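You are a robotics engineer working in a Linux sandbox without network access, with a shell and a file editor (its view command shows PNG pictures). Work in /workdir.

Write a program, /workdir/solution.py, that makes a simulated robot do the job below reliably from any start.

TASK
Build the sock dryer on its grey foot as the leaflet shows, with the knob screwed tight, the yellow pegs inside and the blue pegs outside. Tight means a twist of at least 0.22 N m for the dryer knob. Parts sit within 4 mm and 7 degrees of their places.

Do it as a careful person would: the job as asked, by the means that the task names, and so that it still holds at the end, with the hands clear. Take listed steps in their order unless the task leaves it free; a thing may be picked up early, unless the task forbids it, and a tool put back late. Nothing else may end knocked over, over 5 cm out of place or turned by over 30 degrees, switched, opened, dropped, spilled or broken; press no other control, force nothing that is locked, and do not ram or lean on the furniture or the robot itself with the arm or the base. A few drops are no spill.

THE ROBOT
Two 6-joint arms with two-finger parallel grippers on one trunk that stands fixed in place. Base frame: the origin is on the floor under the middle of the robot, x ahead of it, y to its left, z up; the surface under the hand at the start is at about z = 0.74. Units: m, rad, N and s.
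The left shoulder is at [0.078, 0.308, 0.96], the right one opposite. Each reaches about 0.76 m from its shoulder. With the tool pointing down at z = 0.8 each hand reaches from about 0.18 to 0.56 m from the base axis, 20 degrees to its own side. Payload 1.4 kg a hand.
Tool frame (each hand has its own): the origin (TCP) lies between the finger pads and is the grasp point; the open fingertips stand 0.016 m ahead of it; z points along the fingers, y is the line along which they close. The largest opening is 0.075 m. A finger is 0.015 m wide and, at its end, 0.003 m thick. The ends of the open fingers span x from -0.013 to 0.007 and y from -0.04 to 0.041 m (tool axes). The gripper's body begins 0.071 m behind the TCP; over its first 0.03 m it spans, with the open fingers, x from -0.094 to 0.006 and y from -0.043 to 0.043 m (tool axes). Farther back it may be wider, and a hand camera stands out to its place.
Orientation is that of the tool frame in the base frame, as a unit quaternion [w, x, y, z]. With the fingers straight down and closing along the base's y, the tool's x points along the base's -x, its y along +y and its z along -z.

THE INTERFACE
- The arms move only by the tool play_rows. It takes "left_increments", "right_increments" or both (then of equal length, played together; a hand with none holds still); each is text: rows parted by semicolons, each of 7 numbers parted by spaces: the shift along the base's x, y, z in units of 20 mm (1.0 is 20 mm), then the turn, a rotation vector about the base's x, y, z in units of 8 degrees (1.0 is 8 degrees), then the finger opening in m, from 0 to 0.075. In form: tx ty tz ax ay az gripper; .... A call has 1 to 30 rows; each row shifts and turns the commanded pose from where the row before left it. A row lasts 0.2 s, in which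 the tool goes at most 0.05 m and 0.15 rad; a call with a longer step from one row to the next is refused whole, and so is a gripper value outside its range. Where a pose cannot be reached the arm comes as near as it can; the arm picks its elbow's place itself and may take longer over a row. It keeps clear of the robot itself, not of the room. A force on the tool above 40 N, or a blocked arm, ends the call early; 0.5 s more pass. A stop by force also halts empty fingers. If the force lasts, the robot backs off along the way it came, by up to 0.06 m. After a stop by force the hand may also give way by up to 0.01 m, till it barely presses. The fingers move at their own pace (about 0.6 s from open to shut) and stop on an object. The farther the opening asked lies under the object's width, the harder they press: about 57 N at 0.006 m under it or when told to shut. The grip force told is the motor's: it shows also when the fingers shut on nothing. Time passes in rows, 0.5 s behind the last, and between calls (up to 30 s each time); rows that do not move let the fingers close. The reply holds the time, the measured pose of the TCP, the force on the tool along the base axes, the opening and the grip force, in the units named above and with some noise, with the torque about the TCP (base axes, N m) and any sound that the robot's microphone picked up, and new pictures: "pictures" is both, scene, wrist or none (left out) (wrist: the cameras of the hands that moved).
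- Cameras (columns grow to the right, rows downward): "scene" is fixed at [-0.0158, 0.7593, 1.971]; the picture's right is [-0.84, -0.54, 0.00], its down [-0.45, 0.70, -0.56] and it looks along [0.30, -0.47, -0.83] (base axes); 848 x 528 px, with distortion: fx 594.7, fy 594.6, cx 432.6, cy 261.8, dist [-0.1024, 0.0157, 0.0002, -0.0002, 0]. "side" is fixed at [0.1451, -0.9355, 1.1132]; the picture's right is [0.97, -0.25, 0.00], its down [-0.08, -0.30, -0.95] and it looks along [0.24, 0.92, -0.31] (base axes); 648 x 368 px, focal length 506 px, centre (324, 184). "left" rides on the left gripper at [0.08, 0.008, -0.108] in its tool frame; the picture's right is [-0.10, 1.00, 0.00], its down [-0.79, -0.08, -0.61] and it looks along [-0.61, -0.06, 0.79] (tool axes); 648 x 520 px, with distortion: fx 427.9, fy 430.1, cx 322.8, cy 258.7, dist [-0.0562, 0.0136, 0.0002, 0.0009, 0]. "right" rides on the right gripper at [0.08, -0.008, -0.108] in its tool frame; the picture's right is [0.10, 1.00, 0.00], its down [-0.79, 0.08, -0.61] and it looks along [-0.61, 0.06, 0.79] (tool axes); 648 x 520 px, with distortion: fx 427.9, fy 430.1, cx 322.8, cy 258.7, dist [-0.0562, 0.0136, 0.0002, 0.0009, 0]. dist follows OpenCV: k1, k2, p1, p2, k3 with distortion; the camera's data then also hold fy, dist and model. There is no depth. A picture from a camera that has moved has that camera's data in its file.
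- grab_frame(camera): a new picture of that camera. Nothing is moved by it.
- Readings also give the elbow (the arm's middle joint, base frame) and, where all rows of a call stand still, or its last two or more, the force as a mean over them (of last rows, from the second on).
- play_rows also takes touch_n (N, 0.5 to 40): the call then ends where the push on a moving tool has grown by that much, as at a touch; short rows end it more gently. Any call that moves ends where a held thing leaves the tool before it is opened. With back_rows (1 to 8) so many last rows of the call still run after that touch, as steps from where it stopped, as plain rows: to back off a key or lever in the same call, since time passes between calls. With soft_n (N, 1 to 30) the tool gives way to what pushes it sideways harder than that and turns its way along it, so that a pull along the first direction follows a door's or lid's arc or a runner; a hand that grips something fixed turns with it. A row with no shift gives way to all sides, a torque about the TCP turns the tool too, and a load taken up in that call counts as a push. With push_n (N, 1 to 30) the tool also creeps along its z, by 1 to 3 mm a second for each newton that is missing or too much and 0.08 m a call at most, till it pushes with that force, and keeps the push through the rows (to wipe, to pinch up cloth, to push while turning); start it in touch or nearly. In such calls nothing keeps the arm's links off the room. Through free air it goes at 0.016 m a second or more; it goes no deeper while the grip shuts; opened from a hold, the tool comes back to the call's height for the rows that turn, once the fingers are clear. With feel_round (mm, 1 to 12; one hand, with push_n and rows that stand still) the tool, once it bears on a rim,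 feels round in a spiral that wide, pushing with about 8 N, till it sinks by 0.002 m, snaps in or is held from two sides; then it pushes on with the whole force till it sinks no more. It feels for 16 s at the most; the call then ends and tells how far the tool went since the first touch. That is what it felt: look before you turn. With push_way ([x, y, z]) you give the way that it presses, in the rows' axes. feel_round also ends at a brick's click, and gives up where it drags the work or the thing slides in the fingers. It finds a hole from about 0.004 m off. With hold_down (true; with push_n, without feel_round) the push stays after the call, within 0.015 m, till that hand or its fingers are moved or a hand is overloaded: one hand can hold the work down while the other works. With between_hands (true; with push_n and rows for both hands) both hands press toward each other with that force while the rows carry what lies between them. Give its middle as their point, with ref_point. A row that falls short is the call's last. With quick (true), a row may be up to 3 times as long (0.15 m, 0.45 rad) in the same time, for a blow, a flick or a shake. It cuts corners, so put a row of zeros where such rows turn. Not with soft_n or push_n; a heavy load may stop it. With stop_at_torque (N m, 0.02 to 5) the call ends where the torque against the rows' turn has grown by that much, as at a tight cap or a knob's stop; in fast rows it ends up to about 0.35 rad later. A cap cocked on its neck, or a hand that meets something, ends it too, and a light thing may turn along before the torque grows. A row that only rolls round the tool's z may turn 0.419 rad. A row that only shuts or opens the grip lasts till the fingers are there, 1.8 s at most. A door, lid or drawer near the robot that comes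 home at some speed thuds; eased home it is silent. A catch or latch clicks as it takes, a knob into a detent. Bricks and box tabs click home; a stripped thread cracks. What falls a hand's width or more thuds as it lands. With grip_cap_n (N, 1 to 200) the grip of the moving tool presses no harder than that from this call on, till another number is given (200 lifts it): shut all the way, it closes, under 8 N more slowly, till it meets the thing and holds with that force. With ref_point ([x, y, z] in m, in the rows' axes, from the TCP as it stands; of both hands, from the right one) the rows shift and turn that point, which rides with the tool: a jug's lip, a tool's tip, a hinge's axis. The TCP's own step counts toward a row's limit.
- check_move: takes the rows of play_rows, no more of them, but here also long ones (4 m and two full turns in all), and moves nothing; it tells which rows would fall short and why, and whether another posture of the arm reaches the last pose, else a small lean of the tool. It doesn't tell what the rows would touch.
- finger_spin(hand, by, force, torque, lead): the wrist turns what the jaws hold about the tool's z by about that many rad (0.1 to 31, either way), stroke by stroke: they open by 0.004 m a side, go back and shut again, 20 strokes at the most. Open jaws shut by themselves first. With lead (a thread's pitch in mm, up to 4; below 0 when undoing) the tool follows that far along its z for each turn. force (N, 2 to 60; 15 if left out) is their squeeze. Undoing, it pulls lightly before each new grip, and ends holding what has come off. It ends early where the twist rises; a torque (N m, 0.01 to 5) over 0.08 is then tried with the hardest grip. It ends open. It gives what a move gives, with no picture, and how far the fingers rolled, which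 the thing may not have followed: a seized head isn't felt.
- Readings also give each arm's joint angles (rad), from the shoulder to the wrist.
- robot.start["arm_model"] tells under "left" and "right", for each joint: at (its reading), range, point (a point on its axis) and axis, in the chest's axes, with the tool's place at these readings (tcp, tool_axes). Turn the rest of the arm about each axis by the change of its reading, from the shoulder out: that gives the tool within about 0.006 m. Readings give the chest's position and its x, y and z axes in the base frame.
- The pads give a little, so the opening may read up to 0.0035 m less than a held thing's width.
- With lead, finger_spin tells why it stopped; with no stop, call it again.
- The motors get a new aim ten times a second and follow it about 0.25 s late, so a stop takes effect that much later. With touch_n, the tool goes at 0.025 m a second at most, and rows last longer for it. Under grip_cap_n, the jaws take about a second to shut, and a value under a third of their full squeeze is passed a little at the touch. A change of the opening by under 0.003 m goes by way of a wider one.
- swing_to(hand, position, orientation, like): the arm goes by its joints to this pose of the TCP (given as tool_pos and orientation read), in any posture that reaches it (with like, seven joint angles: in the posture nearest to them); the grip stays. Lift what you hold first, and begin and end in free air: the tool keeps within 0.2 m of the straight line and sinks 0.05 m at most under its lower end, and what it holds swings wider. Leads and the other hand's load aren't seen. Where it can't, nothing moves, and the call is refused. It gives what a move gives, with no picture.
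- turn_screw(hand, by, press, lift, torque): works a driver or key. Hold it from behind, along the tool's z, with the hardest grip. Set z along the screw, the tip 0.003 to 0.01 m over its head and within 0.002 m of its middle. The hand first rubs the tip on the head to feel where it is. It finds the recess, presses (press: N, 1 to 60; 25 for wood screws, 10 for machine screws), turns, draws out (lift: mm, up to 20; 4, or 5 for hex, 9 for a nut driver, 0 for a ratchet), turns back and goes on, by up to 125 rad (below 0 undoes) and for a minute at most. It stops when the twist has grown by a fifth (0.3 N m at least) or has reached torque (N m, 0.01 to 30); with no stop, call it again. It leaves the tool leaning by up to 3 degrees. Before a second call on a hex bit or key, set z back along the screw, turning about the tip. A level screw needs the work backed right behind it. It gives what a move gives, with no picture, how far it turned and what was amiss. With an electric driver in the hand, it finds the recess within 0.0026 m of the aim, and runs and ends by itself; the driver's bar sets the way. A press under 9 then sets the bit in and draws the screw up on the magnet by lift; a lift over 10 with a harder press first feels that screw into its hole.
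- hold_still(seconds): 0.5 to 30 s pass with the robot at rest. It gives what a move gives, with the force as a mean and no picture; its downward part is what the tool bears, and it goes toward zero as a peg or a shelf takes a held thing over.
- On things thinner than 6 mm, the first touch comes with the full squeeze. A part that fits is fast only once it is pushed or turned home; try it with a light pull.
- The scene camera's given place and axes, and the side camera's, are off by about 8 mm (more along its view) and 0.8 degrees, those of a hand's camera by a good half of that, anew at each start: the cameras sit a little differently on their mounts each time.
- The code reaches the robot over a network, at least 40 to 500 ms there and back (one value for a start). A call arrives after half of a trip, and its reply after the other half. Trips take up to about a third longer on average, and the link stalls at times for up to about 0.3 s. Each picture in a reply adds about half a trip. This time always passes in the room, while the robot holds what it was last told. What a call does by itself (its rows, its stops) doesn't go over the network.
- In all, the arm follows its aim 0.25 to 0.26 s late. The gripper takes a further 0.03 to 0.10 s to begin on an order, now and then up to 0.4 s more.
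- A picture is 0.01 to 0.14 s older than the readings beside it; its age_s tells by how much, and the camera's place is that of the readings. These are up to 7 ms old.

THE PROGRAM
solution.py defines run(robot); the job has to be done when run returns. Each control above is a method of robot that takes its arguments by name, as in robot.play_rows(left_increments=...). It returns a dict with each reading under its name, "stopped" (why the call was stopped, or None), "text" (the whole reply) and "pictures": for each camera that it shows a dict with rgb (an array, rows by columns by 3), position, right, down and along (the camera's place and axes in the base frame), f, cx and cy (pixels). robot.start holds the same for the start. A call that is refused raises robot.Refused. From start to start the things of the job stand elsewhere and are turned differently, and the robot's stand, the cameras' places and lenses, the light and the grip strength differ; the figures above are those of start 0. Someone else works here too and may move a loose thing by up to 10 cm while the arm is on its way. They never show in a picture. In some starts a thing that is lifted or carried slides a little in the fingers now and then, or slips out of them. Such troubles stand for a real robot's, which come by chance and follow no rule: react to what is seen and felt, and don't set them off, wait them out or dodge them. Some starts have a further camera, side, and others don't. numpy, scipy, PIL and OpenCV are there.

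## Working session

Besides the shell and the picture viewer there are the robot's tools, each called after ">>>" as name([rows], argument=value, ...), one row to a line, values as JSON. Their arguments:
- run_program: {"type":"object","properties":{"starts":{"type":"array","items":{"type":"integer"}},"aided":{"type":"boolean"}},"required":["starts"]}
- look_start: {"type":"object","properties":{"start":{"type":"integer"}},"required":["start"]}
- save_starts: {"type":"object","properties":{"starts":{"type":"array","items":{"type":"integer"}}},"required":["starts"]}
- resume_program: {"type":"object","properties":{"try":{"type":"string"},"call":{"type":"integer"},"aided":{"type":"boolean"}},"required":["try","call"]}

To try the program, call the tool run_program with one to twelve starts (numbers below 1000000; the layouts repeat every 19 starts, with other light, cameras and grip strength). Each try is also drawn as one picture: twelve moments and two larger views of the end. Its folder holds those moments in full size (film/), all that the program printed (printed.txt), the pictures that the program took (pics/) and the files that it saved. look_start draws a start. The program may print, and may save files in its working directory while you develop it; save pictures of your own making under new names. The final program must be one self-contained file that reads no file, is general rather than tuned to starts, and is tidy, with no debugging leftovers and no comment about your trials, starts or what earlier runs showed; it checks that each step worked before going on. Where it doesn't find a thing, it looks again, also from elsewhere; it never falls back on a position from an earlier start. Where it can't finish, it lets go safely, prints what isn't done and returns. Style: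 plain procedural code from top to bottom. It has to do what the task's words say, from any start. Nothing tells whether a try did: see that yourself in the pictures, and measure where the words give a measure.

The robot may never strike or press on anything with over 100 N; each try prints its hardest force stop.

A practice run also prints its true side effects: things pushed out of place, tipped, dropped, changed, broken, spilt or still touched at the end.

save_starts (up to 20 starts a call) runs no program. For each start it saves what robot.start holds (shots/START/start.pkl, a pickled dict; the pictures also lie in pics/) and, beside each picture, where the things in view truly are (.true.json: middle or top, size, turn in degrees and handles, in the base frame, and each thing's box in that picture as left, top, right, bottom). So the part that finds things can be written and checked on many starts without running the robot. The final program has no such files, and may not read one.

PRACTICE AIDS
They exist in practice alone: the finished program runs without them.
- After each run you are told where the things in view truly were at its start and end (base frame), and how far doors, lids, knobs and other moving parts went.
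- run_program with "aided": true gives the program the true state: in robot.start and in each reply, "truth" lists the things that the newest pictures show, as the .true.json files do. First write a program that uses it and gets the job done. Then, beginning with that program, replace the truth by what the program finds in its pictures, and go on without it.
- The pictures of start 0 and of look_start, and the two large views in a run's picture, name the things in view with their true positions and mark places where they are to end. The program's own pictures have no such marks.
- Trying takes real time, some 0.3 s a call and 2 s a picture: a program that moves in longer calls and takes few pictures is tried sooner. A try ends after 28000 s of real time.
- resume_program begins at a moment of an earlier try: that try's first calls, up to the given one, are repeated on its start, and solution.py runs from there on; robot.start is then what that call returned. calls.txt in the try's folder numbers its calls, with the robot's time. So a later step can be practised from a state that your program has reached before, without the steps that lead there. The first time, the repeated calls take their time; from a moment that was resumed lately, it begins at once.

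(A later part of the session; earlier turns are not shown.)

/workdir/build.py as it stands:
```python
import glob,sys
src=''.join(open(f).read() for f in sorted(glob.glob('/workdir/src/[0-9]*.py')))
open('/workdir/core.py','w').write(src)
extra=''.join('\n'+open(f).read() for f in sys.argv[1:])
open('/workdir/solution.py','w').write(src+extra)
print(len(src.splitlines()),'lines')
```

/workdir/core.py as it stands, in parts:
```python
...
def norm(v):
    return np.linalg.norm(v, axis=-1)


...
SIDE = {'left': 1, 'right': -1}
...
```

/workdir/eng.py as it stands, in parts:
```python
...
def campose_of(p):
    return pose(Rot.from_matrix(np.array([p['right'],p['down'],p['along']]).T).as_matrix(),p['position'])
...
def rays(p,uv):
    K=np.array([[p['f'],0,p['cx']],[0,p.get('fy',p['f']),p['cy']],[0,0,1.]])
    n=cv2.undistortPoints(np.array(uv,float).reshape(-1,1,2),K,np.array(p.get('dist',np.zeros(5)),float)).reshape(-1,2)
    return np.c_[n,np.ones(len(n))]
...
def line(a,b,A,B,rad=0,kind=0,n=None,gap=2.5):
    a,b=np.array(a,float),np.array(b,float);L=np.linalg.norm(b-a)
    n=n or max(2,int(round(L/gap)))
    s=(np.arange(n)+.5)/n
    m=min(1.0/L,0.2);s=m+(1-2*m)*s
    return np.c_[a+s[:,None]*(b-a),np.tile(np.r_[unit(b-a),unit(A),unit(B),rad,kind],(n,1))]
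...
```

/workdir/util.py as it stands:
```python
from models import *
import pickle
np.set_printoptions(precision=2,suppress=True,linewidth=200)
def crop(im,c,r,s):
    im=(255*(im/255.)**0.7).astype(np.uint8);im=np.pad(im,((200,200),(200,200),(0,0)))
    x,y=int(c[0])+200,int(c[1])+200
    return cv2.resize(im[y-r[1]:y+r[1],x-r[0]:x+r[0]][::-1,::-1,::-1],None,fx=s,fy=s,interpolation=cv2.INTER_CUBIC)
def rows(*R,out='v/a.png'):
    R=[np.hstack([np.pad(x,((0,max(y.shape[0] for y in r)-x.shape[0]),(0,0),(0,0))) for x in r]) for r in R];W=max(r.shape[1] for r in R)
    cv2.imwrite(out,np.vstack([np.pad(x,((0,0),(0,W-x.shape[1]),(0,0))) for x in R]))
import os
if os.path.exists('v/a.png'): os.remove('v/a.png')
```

>>> run_program(starts=[19,23,24,26,28,30,33,36], aided=true)

```text
start 19: the program ran to its end; ended at 119 s after 105 calls; force stops 0; side effects: none; picture: runs/009_start19/film.png
truly, at the start (base frame, m): dryer foot middle [0.355, -0.033, 0.766], turned 170.0 degrees; drip dish middle [0.382, 0.398, 0.753], turned -97.0 degrees; square post middle [0.536, 0.207, 0.855], turned -96.0 degrees; dryer hub middle [0.607, 0.376, 0.751], turned 139.0 degrees; dryer arm middle [0.357, -0.398, 0.746], turned -96.0 degrees; yellow sock peg middle [0.514, -0.186, 0.788], turned -102.0 degrees; blue sock peg middle [0.561, -0.196, 0.788], turned -102.0 degrees; dryer arm middle [0.491, 0.091, 0.749], turned 71.0 degrees; yellow sock peg middle [0.504, -0.231, 0.788], turned -102.0 degrees; blue sock peg middle [0.551, -0.241, 0.788], turned -102.0 degrees; dryer arm middle [0.307, -0.246, 0.759], turned -89.0 degrees; yellow sock peg middle [0.542, -0.286, 0.788], turned -102.0 degrees; blue sock peg middle [0.495, -0.276, 0.788],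 turned -102.0 degrees; dryer arm middle [0.373, 0.107, 0.749], turned 69.0 degrees; yellow sock peg middle [0.532, -0.331, 0.788], turned -102.0 degrees; blue sock peg middle [0.485, -0.321, 0.788], turned -102.0 degrees
truly, at the end (base frame, m): dryer foot middle [0.355, -0.033, 0.766], turned 170.0 degrees; drip dish middle [0.382, 0.398, 0.753], turned -97.0 degrees; square post middle [0.536, 0.207, 0.855], turned -96.0 degrees; dryer hub middle [0.607, 0.376, 0.751], turned 139.0 degrees; dryer arm middle [0.357, -0.398, 0.746], turned -96.0 degrees; yellow sock peg middle [0.514, -0.186, 0.788], turned -102.0 degrees; blue sock peg middle [0.561, -0.196, 0.788], turned -102.0 degrees; dryer arm middle [0.491, 0.091, 0.749], turned 71.0 degrees; yellow sock peg middle [0.504, -0.231, 0.788], turned -102.0 degrees; blue sock peg middle [0.551, -0.241, 0.788], turned -102.0 degrees; dryer arm middle [0.307, -0.246, 0.759], turned -89.0 degrees; yellow sock peg middle [0.542, -0.286, 0.788], turned -102.0 degrees; blue sock peg middle [0.495, -0.276, 0.788], turned -102.0 degrees; dryer arm middle [0.373, 0.107, 0.749], turned 69.0 degrees; yellow sock peg middle [0.532, -0.331, 0.788], turned -102.0 degrees; blue sock peg middle [0.485, -0.321, 0.788], turned -102.0 degrees
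['stopped', 'text', 'taken', 'truth', 'pictures'] taken
[[1.9, 1.4, 1.18], [0.88, 0.74, 0.99], [0.67, 0.59, 0.68], [0.84, 0.73, 0.69]]

start 23: the program ran to its end; ended at 115 s after 105 calls; force stops 0; side effects: none; picture: runs/009_start23/film.png
truly, at the start (base frame, m): dryer foot middle [0.4, 0.062, 0.766], turned -10.0 degrees; drip dish middle [0.265, 0.402, 0.753], turned -94.0 degrees; square post middle [0.516, 0.271, 0.855], turned -62.0 degrees; dryer hub middle [0.592, 0.373, 0.751], turned -64.0 degrees; dryer arm middle [0.256, -0.421, 0.749], turned -4.0 degrees; yellow sock peg middle [0.413, -0.113, 0.788], turned -75.0 degrees; blue sock peg middle [0.459, -0.101, 0.788], turned -75.0 degrees; dryer arm middle [0.227, -0.078, 0.749], turned 80.0 degrees; yellow sock peg middle [0.425, -0.158, 0.788], turned -75.0 degrees; blue sock peg middle [0.471, -0.145, 0.788], turned -75.0 degrees; dryer arm middle [0.292, -0.256, 0.759], turned -88.0 degrees; yellow sock peg middle [0.483, -0.19, 0.788], turned -75.0 degrees; blue sock peg middle [0.437, -0.202, 0.788], turned -75.0 degrees; dryer arm middle [0.304, -0.118, 0.749], turned 71.0 degrees; yellow sock peg middle [0.495, -0.234, 0.788], turned -75.0 degrees; blue sock peg middle [0.449, -0.246, 0.788], turned -75.0 degrees
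truly, at the end (base frame, m): dryer foot middle [0.4, 0.062, 0.766], turned -10.0 degrees; drip dish middle [0.265, 0.402, 0.753], turned -94.0 degrees; square post middle [0.516, 0.271, 0.855], turned -62.0 degrees; dryer hub middle [0.592, 0.373, 0.751], turned -64.0 degrees; dryer arm middle [0.256, -0.421, 0.749], turned -4.0 degrees; yellow sock peg middle [0.413, -0.113, 0.788], turned -75.0 degrees; blue sock peg middle [0.459, -0.101, 0.788], turned -75.0 degrees; dryer arm middle [0.227, -0.078, 0.749], turned 80.0 degrees; yellow sock peg middle [0.425, -0.158, 0.788], turned -75.0 degrees; blue sock peg middle [0.471, -0.145, 0.788], turned -75.0 degrees; dryer arm middle [0.292, -0.256, 0.759], turned -88.0 degrees; yellow sock peg middle [0.483, -0.19, 0.788], turned -75.0 degrees; blue sock peg middle [0.437, -0.202, 0.788], turned -75.0 degrees; dryer arm middle [0.304, -0.118, 0.749], turned 71.0 degrees; yellow sock peg middle [0.495, -0.234, 0.788], turned -75.0 degrees; blue sock peg middle [0.449, -0.246, 0.788], turned -75.0 degrees
['stopped', 'text', 'taken', 'truth', 'pictures'] taken
[[1.6, 1.09, 1.18], [0.92, 0.79, 0.76], [0.68, 0.54, 0.72], [0.84, 0.58, 0.67]]

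start 24: the program ran to its end; ended at 107 s after 105 calls; force stops 0; side effects: none; picture: runs/009_start24/film.png
truly, at the start (base frame, m): dryer foot middle [0.344, 0.152, 0.766], turned -94.0 degrees; drip dish middle [0.331, 0.475, 0.753], turned -88.0 degrees; square post middle [0.534, 0.363, 0.855], turned -94.0 degrees; dryer hub middle [0.531, 0.488, 0.751], turned -86.0 degrees; dryer arm middle [0.204, 0.209, 0.749], turned 15.0 degrees; yellow sock peg middle [0.434, -0.032, 0.788], turned -102.0 degrees; blue sock peg middle [0.481, -0.042, 0.788], turned -102.0 degrees; dryer arm middle [0.23, -0.041, 0.749], turned 16.0 degrees; yellow sock peg middle [0.425, -0.077, 0.788], turned -102.0 degrees; blue sock peg middle [0.472, -0.087, 0.788], turned -102.0 degrees; dryer arm middle [0.26, -0.171, 0.759], turned -104.0 degrees; yellow sock peg middle [0.462, -0.132, 0.788], turned -102.0 degrees; blue sock peg middle [0.415, -0.123, 0.788], turned -102.0 degrees; dryer arm middle [0.307, -0.183, 0.759], turned -104.0 degrees; yellow sock peg middle [0.453, -0.177, 0.788], turned -102.0 degrees; blue sock peg middle [0.406, -0.168, 0.788], turned -102.0 degrees
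truly, at the end (base frame, m): dryer foot middle [0.344, 0.152, 0.766], turned -94.0 degrees; drip dish middle [0.331, 0.475, 0.753], turned -88.0 degrees; square post middle [0.534, 0.363, 0.855], turned -94.0 degrees; dryer hub middle [0.531, 0.488, 0.751], turned -86.0 degrees; dryer arm middle [0.204, 0.209, 0.749], turned 15.0 degrees; yellow sock peg middle [0.434, -0.032, 0.788], turned -102.0 degrees; blue sock peg middle [0.481, -0.042, 0.788], turned -102.0 degrees; dryer arm middle [0.23, -0.041, 0.749], turned 16.0 degrees; yellow sock peg middle [0.425, -0.077, 0.788], turned -102.0 degrees; blue sock peg middle [0.472, -0.087, 0.788], turned -102.0 degrees; dryer arm middle [0.26, -0.171, 0.759], turned -104.0 degrees; yellow sock peg middle [0.462, -0.132, 0.788], turned -102.0 degrees; blue sock peg middle [0.415, -0.123, 0.788], turned -102.0 degrees; dryer arm middle [0.307, -0.183, 0.759], turned -104.0 degrees; yellow sock peg middle [0.453, -0.177, 0.788], turned -102.0 degrees; blue sock peg middle [0.406, -0.168, 0.788], turned -102.0 degrees
['stopped', 'text', 'taken', 'truth', 'pictures'] taken
[[1.52, 1.03, 1.16], [0.92, 0.58, 0.61], [1.03, 0.74, 0.87], [0.77, 0.59, 0.7]]

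start 26: the program ran to its end; ended at 112 s after 105 calls; force stops 0; side effects: none; picture: runs/009_start26/film.png
truly, at the start (base frame, m): dryer foot middle [0.321, 0.173, 0.766], turned 94.0 degrees; drip dish middle [0.35, 0.502, 0.753], turned -94.0 degrees; square post middle [0.552, 0.388, 0.855], turned -76.0 degrees; dryer hub middle [0.589, 0.485, 0.751], turned 103.0 degrees; dryer arm middle [0.223, -0.163, 0.759], turned -99.0 degrees; yellow sock peg middle [0.467, -0.1, 0.788], turned -95.0 degrees; blue sock peg middle [0.515, -0.104, 0.788], turned -95.0 degrees; dryer arm middle [0.516, 0.085, 0.749], turned 171.0 degrees; yellow sock peg middle [0.463, -0.146, 0.788], turned -95.0 degrees; blue sock peg middle [0.51, -0.15, 0.788], turned -95.0 degrees; dryer arm middle [0.485, -0.007, 0.749], turned 9.0 degrees; yellow sock peg middle [0.506, -0.196, 0.788], turned -95.0 degrees; blue sock peg middle [0.459, -0.192, 0.788], turned -95.0 degrees; dryer arm middle [0.667, -0.195, 0.746], turned -76.0 degrees; yellow sock peg middle [0.502, -0.242, 0.788], turned -95.0 degrees; blue sock peg middle [0.454, -0.237, 0.788], turned -95.0 degrees
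truly, at the end (base frame, m): dryer foot middle [0.321, 0.173, 0.766], turned 94.0 degrees; drip dish middle [0.35, 0.502, 0.753], turned -94.0 degrees; square post middle [0.552, 0.388, 0.855], turned -76.0 degrees; dryer hub middle [0.589, 0.485, 0.751], turned 103.0 degrees; dryer arm middle [0.223, -0.163, 0.759], turned -99.0 degrees; yellow sock peg middle [0.467, -0.1, 0.788], turned -95.0 degrees; blue sock peg middle [0.515, -0.104, 0.788], turned -95.0 degrees; dryer arm middle [0.516, 0.085, 0.749], turned 171.0 degrees; yellow sock peg middle [0.463, -0.146, 0.788], turned -95.0 degrees; blue sock peg middle [0.51, -0.15, 0.788], turned -95.0 degrees; dryer arm middle [0.485, -0.007, 0.749], turned 9.0 degrees; yellow sock peg middle [0.506, -0.196, 0.788], turned -95.0 degrees; blue sock peg middle [0.459, -0.192, 0.788], turned -95.0 degrees; dryer arm middle [0.667, -0.195, 0.746], turned -76.0 degrees; yellow sock peg middle [0.502, -0.242, 0.788], turned -95.0 degrees; blue sock peg middle [0.454, -0.237, 0.788], turned -95.0 degrees
['stopped', 'text', 'taken', 'truth', 'pictures'] taken
[[1.29, 0.98, 1.18], [0.86, 0.71, 0.8], [0.76, 0.64, 0.78], [0.76, 0.57, 0.81]]

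start 28: the program ran to its end; ended at 108 s after 105 calls; force stops 0; side effects: none; picture: runs/009_start28/film.png
truly, at the start (base frame, m): dryer foot middle [0.276, 0.086, 0.766], turned 171.0 degrees; drip dish middle [0.264, 0.32, 0.753], turned -93.0 degrees; square post middle [0.481, 0.202, 0.855], turned -103.0 degrees; dryer hub middle [0.456, 0.297, 0.751], turned -116.0 degrees; dryer arm middle [0.502, -0.099, 0.749], turned 75.0 degrees; yellow sock peg middle [0.394, -0.254, 0.788], turned -85.0 degrees; blue sock peg middle [0.442, -0.25, 0.788], turned -85.0 degrees; dryer arm middle [0.202, -0.388, 0.749], turned -35.0 degrees; yellow sock peg middle [0.398, -0.3, 0.788], turned -85.0 degrees; blue sock peg middle [0.446, -0.296, 0.788], turned -85.0 degrees; dryer arm middle [0.257, -0.254, 0.759], turned -96.0 degrees; yellow sock peg middle [0.449, -0.342, 0.788], turned -85.0 degrees; blue sock peg middle [0.402, -0.346, 0.788], turned -85.0 degrees; dryer arm middle [0.36, -0.127, 0.749], turned -176.0 degrees; yellow sock peg middle [0.453, -0.388, 0.788], turned -85.0 degrees; blue sock peg middle [0.405, -0.392, 0.788], turned -85.0 degrees
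truly, at the end (base frame, m): dryer foot middle [0.276, 0.086, 0.766], turned 171.0 degrees; drip dish middle [0.264, 0.32, 0.753], turned -93.0 degrees; square post middle [0.481, 0.202, 0.855], turned -103.0 degrees; dryer hub middle [0.456, 0.297, 0.751], turned -116.0 degrees; dryer arm middle [0.502, -0.099, 0.749], turned 75.0 degrees; yellow sock peg middle [0.394, -0.254, 0.788], turned -85.0 degrees; blue sock peg middle [0.442, -0.25, 0.788], turned -85.0 degrees; dryer arm middle [0.202, -0.388, 0.749], turned -35.0 degrees; yellow sock peg middle [0.398, -0.3, 0.788], turned -85.0 degrees; blue sock peg middle [0.446, -0.296, 0.788], turned -85.0 degrees; dryer arm middle [0.257, -0.254, 0.759], turned -96.0 degrees; yellow sock peg middle [0.449, -0.342, 0.788], turned -85.0 degrees; blue sock peg middle [0.402, -0.346, 0.788], turned -85.0 degrees; dryer arm middle [0.36, -0.127, 0.749], turned -176.0 degrees; yellow sock peg middle [0.453, -0.388, 0.788], turned -85.0 degrees; blue sock peg middle [0.405, -0.392, 0.788], turned -85.0 degrees
['stopped', 'text', 'taken', 'truth', 'pictures'] taken
[[0.86, 1.06, 1.01], [0.66, 0.5, 0.84], [0.71, 0.68, 0.55], [0.64, 0.6, 0.7]]

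start 30: the program ran to its end; ended at 110 s after 105 calls; force stops 0; side effects: none; picture: runs/009_start30/film.png
truly, at the start (base frame, m): dryer foot middle [0.43, 0.008, 0.766], turned 93.0 degrees; drip dish middle [0.266, 0.265, 0.753], turned -88.0 degrees; square post middle [0.487, 0.196, 0.855], turned -102.0 degrees; dryer hub middle [0.244, 0.085, 0.751], turned 32.0 degrees; dryer arm middle [0.181, -0.346, 0.759], turned -90.0 degrees; yellow sock peg middle [0.455, -0.303, 0.788], turned -96.0 degrees; blue sock peg middle [0.503, -0.309, 0.788], turned -96.0 degrees; dryer arm middle [0.339, -0.475, 0.746], turned -134.0 degrees; yellow sock peg middle [0.45, -0.349, 0.788], turned -96.0 degrees; blue sock peg middle [0.498, -0.354, 0.788], turned -96.0 degrees; dryer arm middle [0.255, -0.221, 0.749], turned 35.0 degrees; yellow sock peg middle [0.493, -0.4, 0.788], turned -96.0 degrees; blue sock peg middle [0.445, -0.395, 0.788], turned -96.0 degrees; dryer arm middle [0.392, -0.165, 0.749], turned -99.0 degrees; yellow sock peg middle [0.488, -0.446, 0.788], turned -96.0 degrees; blue sock peg middle [0.44, -0.441, 0.788], turned -96.0 degrees
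truly, at the end (base frame, m): dryer foot middle [0.43, 0.008, 0.766], turned 93.0 degrees; drip dish middle [0.266, 0.265, 0.753], turned -88.0 degrees; square post middle [0.487, 0.196, 0.855], turned -102.0 degrees; dryer hub middle [0.244, 0.085, 0.751], turned 32.0 degrees; dryer arm middle [0.181, -0.346, 0.759], turned -90.0 degrees; yellow sock peg middle [0.455, -0.303, 0.788], turned -96.0 degrees; blue sock peg middle [0.503, -0.309, 0.788], turned -96.0 degrees; dryer arm middle [0.339, -0.475, 0.746], turned -134.0 degrees; yellow sock peg middle [0.45, -0.349, 0.788], turned -96.0 degrees; blue sock peg middle [0.498, -0.354, 0.788], turned -96.0 degrees; dryer arm middle [0.255, -0.221, 0.749], turned 35.0 degrees; yellow sock peg middle [0.493, -0.4, 0.788], turned -96.0 degrees; blue sock peg middle [0.445, -0.395, 0.788], turned -96.0 degrees; dryer arm middle [0.392, -0.165, 0.749], turned -99.0 degrees; yellow sock peg middle [0.488, -0.446, 0.788], turned -96.0 degrees; blue sock peg middle [0.44, -0.441, 0.788], turned -96.0 degrees
['stopped', 'text', 'taken', 'truth', 'pictures'] taken
[[1.5, 0.97, 1.04], [0.9, 0.5, 0.76], [0.78, 0.41, 0.65], [0.66, 0.47, 0.68]]

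start 33: the program ran to its end; ended at 103 s after 105 calls; force stops 0; side effects: none; picture: runs/009_start33/film.png
truly, at the start (base frame, m): dryer foot middle [0.336, 0.098, 0.766], turned -158.0 degrees; drip dish middle [0.267, 0.354, 0.753], turned -89.0 degrees; square post middle [0.462, 0.257, 0.855], turned -102.0 degrees; dryer hub middle [0.442, 0.423, 0.751], turned 31.0 degrees; dryer arm middle [0.249, -0.079, 0.749], turned 6.0 degrees; yellow sock peg middle [0.391, -0.178, 0.788], turned -90.0 degrees; blue sock peg middle [0.439, -0.178, 0.788], turned -90.0 degrees; dryer arm middle [0.203, -0.266, 0.759], turned -95.0 degrees; yellow sock peg middle [0.391, -0.224, 0.788], turned -90.0 degrees; blue sock peg middle [0.439, -0.224, 0.788], turned -90.0 degrees; dryer arm middle [0.486, -0.071, 0.749], turned 5.0 degrees; yellow sock peg middle [0.439, -0.27, 0.788], turned -90.0 degrees; blue sock peg middle [0.391, -0.27, 0.788], turned -90.0 degrees; dryer arm middle [0.603, -0.347, 0.749], turned 135.0 degrees; yellow sock peg middle [0.439, -0.316, 0.788], turned -90.0 degrees; blue sock peg middle [0.391, -0.316, 0.788], turned -90.0 degrees
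truly, at the end (base frame, m): dryer foot middle [0.336, 0.098, 0.766], turned -158.0 degrees; drip dish middle [0.267, 0.354, 0.753], turned -89.0 degrees; square post middle [0.462, 0.257, 0.855], turned -102.0 degrees; dryer hub middle [0.442, 0.423, 0.751], turned 31.0 degrees; dryer arm middle [0.249, -0.079, 0.749], turned 6.0 degrees; yellow sock peg middle [0.391, -0.178, 0.788], turned -90.0 degrees; blue sock peg middle [0.439, -0.178, 0.788], turned -90.0 degrees; dryer arm middle [0.203, -0.266, 0.759], turned -95.0 degrees; yellow sock peg middle [0.391, -0.224, 0.788], turned -90.0 degrees; blue sock peg middle [0.439, -0.224, 0.788], turned -90.0 degrees; dryer arm middle [0.486, -0.071, 0.749], turned 5.0 degrees; yellow sock peg middle [0.439, -0.27, 0.788], turned -90.0 degrees; blue sock peg middle [0.391, -0.27, 0.788], turned -90.0 degrees; dryer arm middle [0.603, -0.347, 0.749], turned 135.0 degrees; yellow sock peg middle [0.439, -0.316, 0.788], turned -90.0 degrees; blue sock peg middle [0.391, -0.316, 0.788], turned -90.0 degrees
['stopped', 'text', 'taken', 'truth', 'pictures'] taken
[[1.38, 0.98, 1.32], [0.93, 0.47, 0.72], [0.77, 0.52, 0.68], [0.71, 0.51, 0.79]]

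start 36: the program ran to its end; ended at 156 s after 105 calls; force stops 0; side effects: none; picture: runs/009_start36/film.png
truly, at the start (base frame, m): dryer foot middle [0.411, 0.066, 0.766], turned -157.0 degrees; drip dish middle [0.275, 0.326, 0.753], turned -81.0 degrees; square post middle [0.481, 0.246, 0.855], turned -93.0 degrees; dryer hub middle [0.464, 0.382, 0.751], turned -91.0 degrees; dryer arm middle [0.237, -0.404, 0.749], turned -1.0 degrees; yellow sock peg middle [0.402, -0.166, 0.788], turned -93.0 degrees; blue sock peg middle [0.45, -0.168, 0.788], turned -93.0 degrees; dryer arm middle [0.201, -0.145, 0.749], turned -1.0 degrees; yellow sock peg middle [0.399, -0.212, 0.788], turned -93.0 degrees; blue sock peg middle [0.447, -0.214, 0.788], turned -93.0 degrees; dryer arm middle [0.427, -0.504, 0.749], turned 58.0 degrees; yellow sock peg middle [0.445, -0.26, 0.788], turned -93.0 degrees; blue sock peg middle [0.397, -0.257, 0.788], turned -93.0 degrees; dryer arm middle [0.325, -0.296, 0.759], turned -90.0 degrees; yellow sock peg middle [0.442, -0.306, 0.788], turned -93.0 degrees; blue sock peg middle [0.394, -0.303, 0.788], turned -93.0 degrees
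truly, at the end (base frame, m): dryer foot middle [0.411, 0.066, 0.766], turned -157.0 degrees; drip dish middle [0.275, 0.326, 0.753], turned -81.0 degrees; square post middle [0.481, 0.246, 0.855], turned -93.0 degrees; dryer hub middle [0.464, 0.382, 0.751], turned -91.0 degrees; dryer arm middle [0.237, -0.404, 0.749], turned -1.0 degrees; yellow sock peg middle [0.402, -0.166, 0.788], turned -93.0 degrees; blue sock peg middle [0.45, -0.168, 0.788], turned -93.0 degrees; dryer arm middle [0.201, -0.145, 0.749], turned -1.0 degrees; yellow sock peg middle [0.399, -0.212, 0.788], turned -93.0 degrees; blue sock peg middle [0.447, -0.214, 0.788], turned -93.0 degrees; dryer arm middle [0.427, -0.504, 0.749], turned 58.0 degrees; yellow sock peg middle [0.445, -0.26, 0.788], turned -93.0 degrees; blue sock peg middle [0.397, -0.257, 0.788], turned -93.0 degrees; dryer arm middle [0.325, -0.296, 0.759], turned -90.0 degrees; blue sock peg middle [0.394, -0.303, 0.788], turned -93.0 degrees; dryer knob middle [0.539, 0.346, 0.749], turned 157.0 degrees
['stopped', 'text', 'taken', 'truth', 'pictures'] taken
[[1.27, 1.06, 0.97], [0.81, 0.69, 0.65], [0.77, 0.61, 0.8], [0.92, 0.75, 0.59]]
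```

```bash
cd /workdir; ls -la --time-style=full-iso runs/009*/log.pkl | cut -c30-
```

```text
1702 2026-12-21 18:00:24.627633202 +0000 runs/009_start19/log.pkl
1698 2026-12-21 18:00:24.119633190 +0000 runs/009_start23/log.pkl
1703 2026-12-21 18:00:51.039633829 +0000 runs/009_start24/log.pkl
1699 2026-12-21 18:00:21.903633138 +0000 runs/009_start26/log.pkl
1703 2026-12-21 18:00:49.971633804 +0000 runs/009_start28/log.pkl
1701 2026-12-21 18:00:54.419633909 +0000 runs/009_start30/log.pkl
1683 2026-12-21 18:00:18.243633051 +0000 runs/009_start33/log.pkl
1689 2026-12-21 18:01:10.191634284 +0000 runs/009_start36/log.pkl
```

```bash
cd /workdir; python - <<'E'
from util import *
log=pickle.load(open('runs/009_start33/log.pkl','rb'))
ims=[cv2.resize(list(r['pictures'].values())[0]['rgb'][::-1,::-1,::-1],None,fx=.6,fy=.6,interpolation=cv2.INTER_AREA) for r in log[1:]]
s=[cv2.resize(log[0]['pictures'][h]['rgb'][::-1,::-1,::-1],None,fx=.6,fy=.6,interpolation=cv2.INTER_AREA) for h in SIDE]
L=s[:1]+ims[0::2];R=s[1:]+ims[1::2]
rows(L[:4],L[4:],R[:4],R[4:]);print(log[1]['truth'][0])
E
```

```text
{'name': 'dryer foot', 'centre': [0.336, 0.098, 0.766], 'size': [0.14, 0.14, 0.052], 'yaw': -158.0, 'tilt': 0, 'foot_top_z': [0.74, 0.792]}
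```

View /workdir/v/a.png

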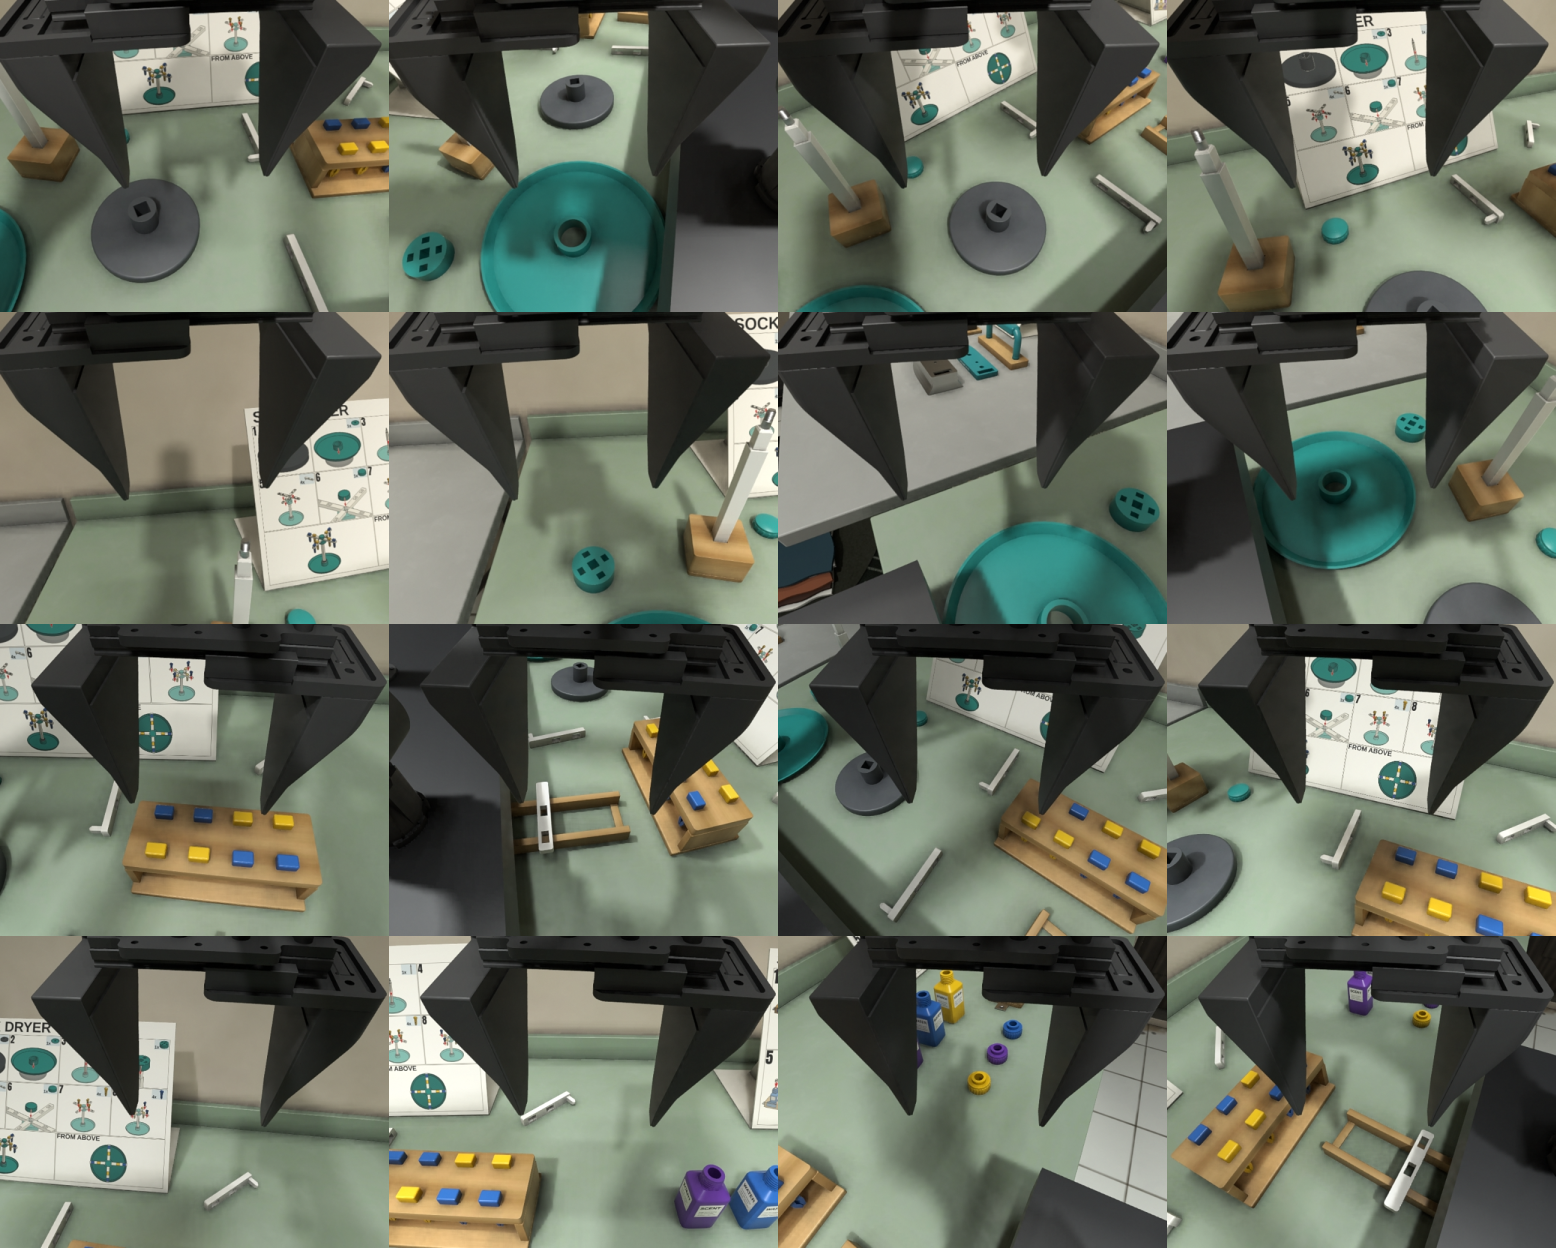

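```bash
cd /workdir; python - <<'E'
from util import *
A=[];B=[];sz={}
for s in (19,23,24,26,28,30,33,36):
    log=pickle.load(open(f'runs/009_start{s}/log.pkl','rb'))
    f=lambda r:cv2.resize(list(r['pictures'].values())[0]['rgb'][::-1,::-1,::-1],None,fx=.6,fy=.6,interpolation=cv2.INTER_AREA)
    A.append(f(log[3]));B.append(f(log[6]))
    for r in log:
        for t in r['truth']: sz.setdefault(t['name'],t['size'])
print(sz);rows(A[:4],B[:4],A[4:],B[4:])
E
```

```text
{'dryer foot': [0.14, 0.14, 0.052], 'drip dish': [0.237, 0.237, 0.026], 'square post': [0.016, 0.016, 0.214], 'dryer hub': [0.056, 0.056, 0.022], 'dryer arm': [0.109, 0.018, 0.03], 'yellow sock peg': [0.022, 0.014, 0.064], 'blue sock peg': [0.022, 0.014, 0.064]}
```

View /workdir/v/a.png

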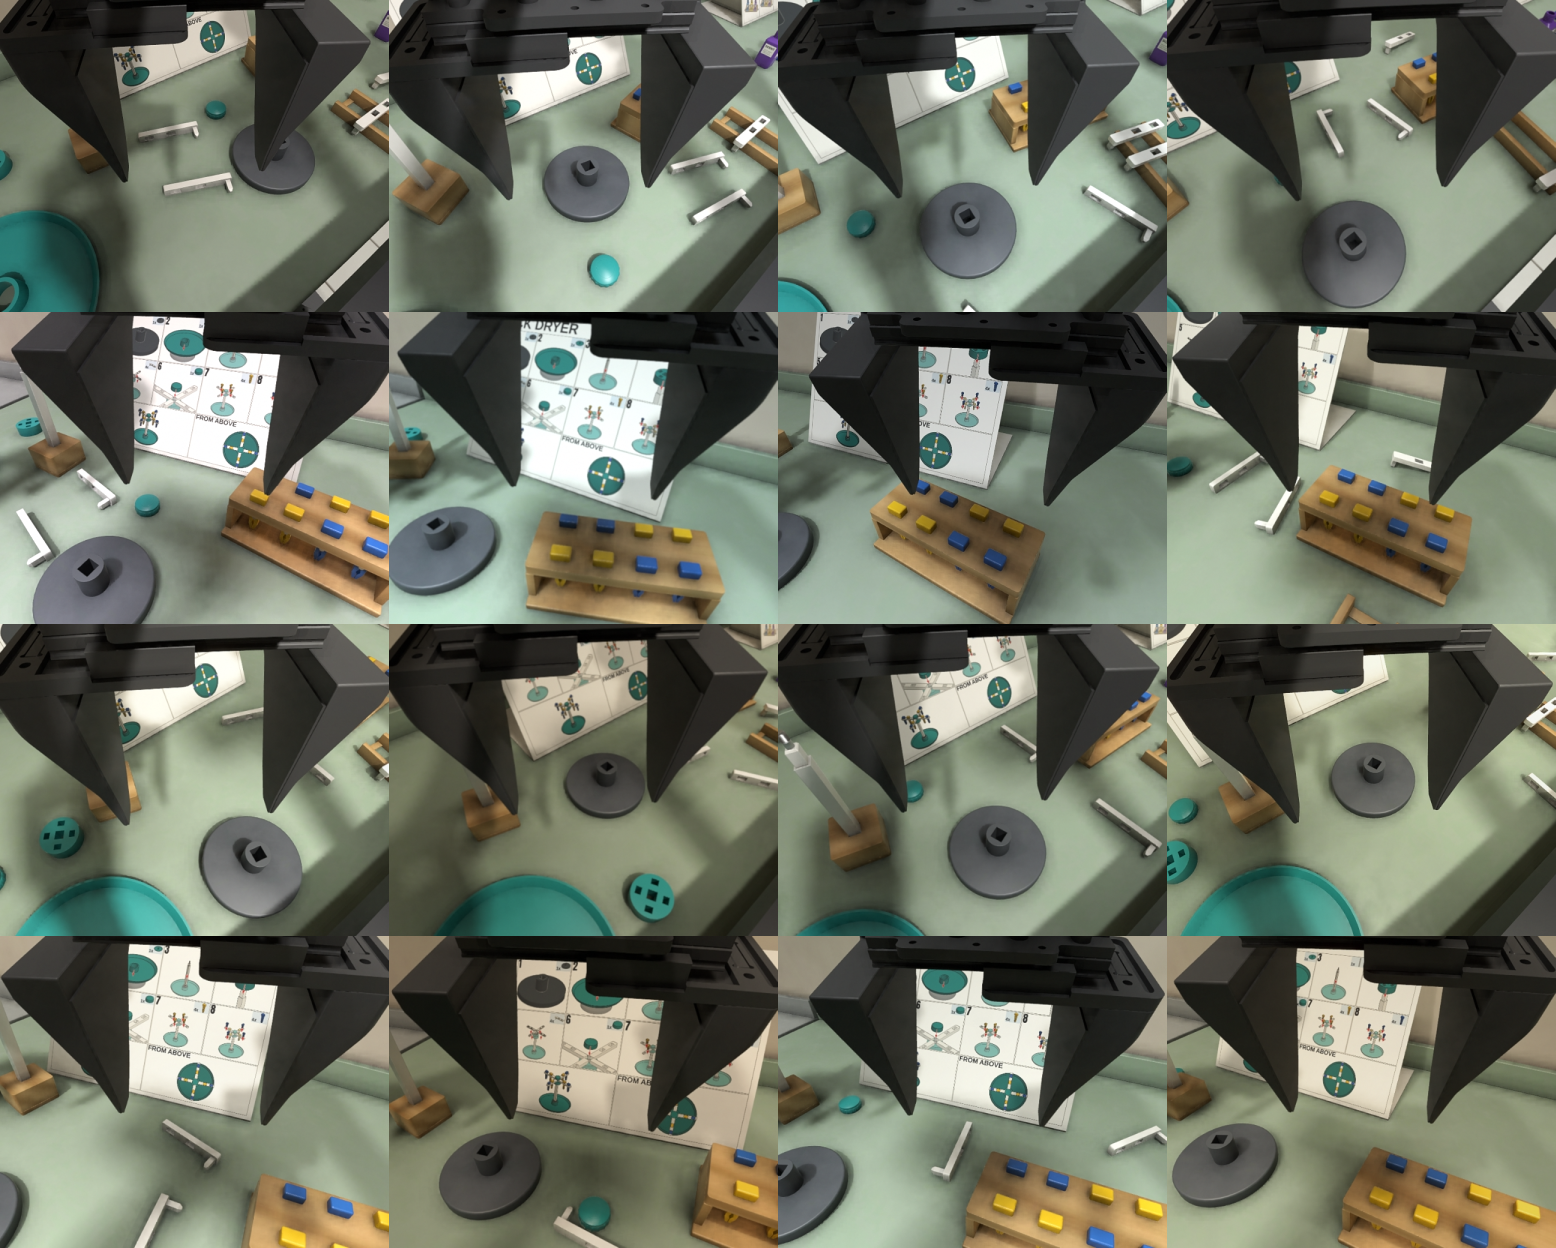

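```bash
cd /workdir; cat > col1.py <<'E'
from util import *
Hs=[]
for s in (19,23,24,26,28,30,33,36):
    log=pickle.load(open(f'runs/009_start{s}/log.pkl','rb'))
    for h in SIDE:
        P=[r['pictures'][h] for r in log[1:] if h in r['pictures']];AB=[];T=[]
        for p in P:
            g=np.log(cv2.GaussianBlur(p['rgb'].astype(np.float32),(0,0),1.0)+4);ab=np.dstack([g[...,0]-g[...,1],g[...,2]-g[...,1]])
            v,u=np.mgrid[0:520:4,0:648:4];C=campose_of(p);d=rays(p,np.c_[u.ravel(),v.ravel()])@C[:3,:3].T;X=C[:3,3]+d*((.74-C[2,3])/d[:,2:])
            ok=(d[:,2]<0)&(X[:,0]>.2)&(X[:,0]<.62)&(np.abs(X[:,1])<.55)&(v.ravel()<220)
            T.append(ab[::4,::4].reshape(-1,2)[ok]);AB.append(ab[:230].reshape(-1,2))
        T=np.vstack(T);c=np.median(T,0)
        for k in range(5): c=T[np.linalg.norm(T-c,axis=1)<.08].mean(0)
        print(s,h,c,[ (np.median(t[np.linalg.norm(t-c,axis=1)<.08],0)-c).round(2).tolist() for t in np.array_split(T,3)],end=' ' if h=='left' else '\n')
        AB=np.vstack(AB)-c;Hs.append(np.histogram2d(AB[:,1],AB[:,0],bins=[300,300],range=[[-1.8,1.2],[-2,1]])[0])
f=lambda H:cv2.applyColorMap((np.log(H+1)/np.log(H.max()+1)*255).astype(np.uint8),cv2.COLORMAP_TURBO)
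im=cv2.resize(f(sum(Hs)),None,fx=3,fy=3,interpolation=0)
for k in np.arange(-2,1.3,.25):
    cv2.line(im,(int((k+2)*300),0),(int((k+2)*300),899),(255,255,255),1);cv2.line(im,(0,int((k+1.8)*300)),(899,int((k+1.8)*300)),(255,255,255),1)
    cv2.putText(im,'%.2f'%k,(int((k+2)*300),12),0,.4,(255,255,255));cv2.putText(im,'%.2f'%k,(0,int((k+1.8)*300)),0,.4,(255,255,255))
rows([im,np.vstack([f(Hs[i]) for i in(0,3,11)])])
E
python col1.py
```

```text
19 left [-0.06 -0.16] [[0.0, 0.009999999776482582], [-0.0, -0.0], [0.0, 0.009999999776482582]] 19 right [-0.06 -0.09] [[0.0, 0.009999999776482582], [-0.0, -0.0], [-0.0, -0.0]]
23 left [-0.09 -0.13] [[0.0, 0.0], [0.0, 0.0], [0.0, 0.009999999776482582]] 23 right [-0.15 -0.1 ] [[0.0, 0.0], [-0.0, -0.0], [-0.0, -0.0]]
24 left [-0.12 -0.12] [[0.0, 0.0], [0.0, -0.0], [-0.0, -0.0]] 24 right [-0.11 -0.1 ] [[0.0, 0.009999999776482582], [-0.0, -0.009999999776482582], [-0.0, -0.0]]
26 left [-0.08 -0.15] [[0.0, 0.0], [0.0, 0.0], [0.0, -0.0]] 26 right [-0.09 -0.15] [[0.0, 0.009999999776482582], [-0.0, -0.0], [-0.0, -0.0]]
28 left [-0.07 -0.18] [[-0.0, 0.009999999776482582], [0.0, 0.009999999776482582], [0.0, 0.0]] 28 right [-0.07 -0.16] [[-0.0, 0.009999999776482582], [-0.0, -0.0], [-0.0, 0.0]]
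30 left [-0.04 -0.23] [[-0.0, 0.0], [0.0, -0.009999999776482582], [-0.0, 0.0]] 30 right [-0.02 -0.24] [[-0.0, 0.009999999776482582], [-0.0, -0.009999999776482582], [-0.0, -0.0]]
33 left [-0.09 -0.17] [[-0.0, 0.0], [0.0, -0.0], [0.0, 0.0]] 33 right [-0.1  -0.15] [[0.0, 0.009999999776482582], [-0.0, -0.0], [0.0, -0.0]]
36 left [-0.07 -0.21] [[-0.0, 0.009999999776482582], [0.0, -0.0], [0.0, 0.009999999776482582]] 36 right [-0.04 -0.21] [[0.0, 0.009999999776482582], [0.0, -0.0], [0.0, 0.0]]
```

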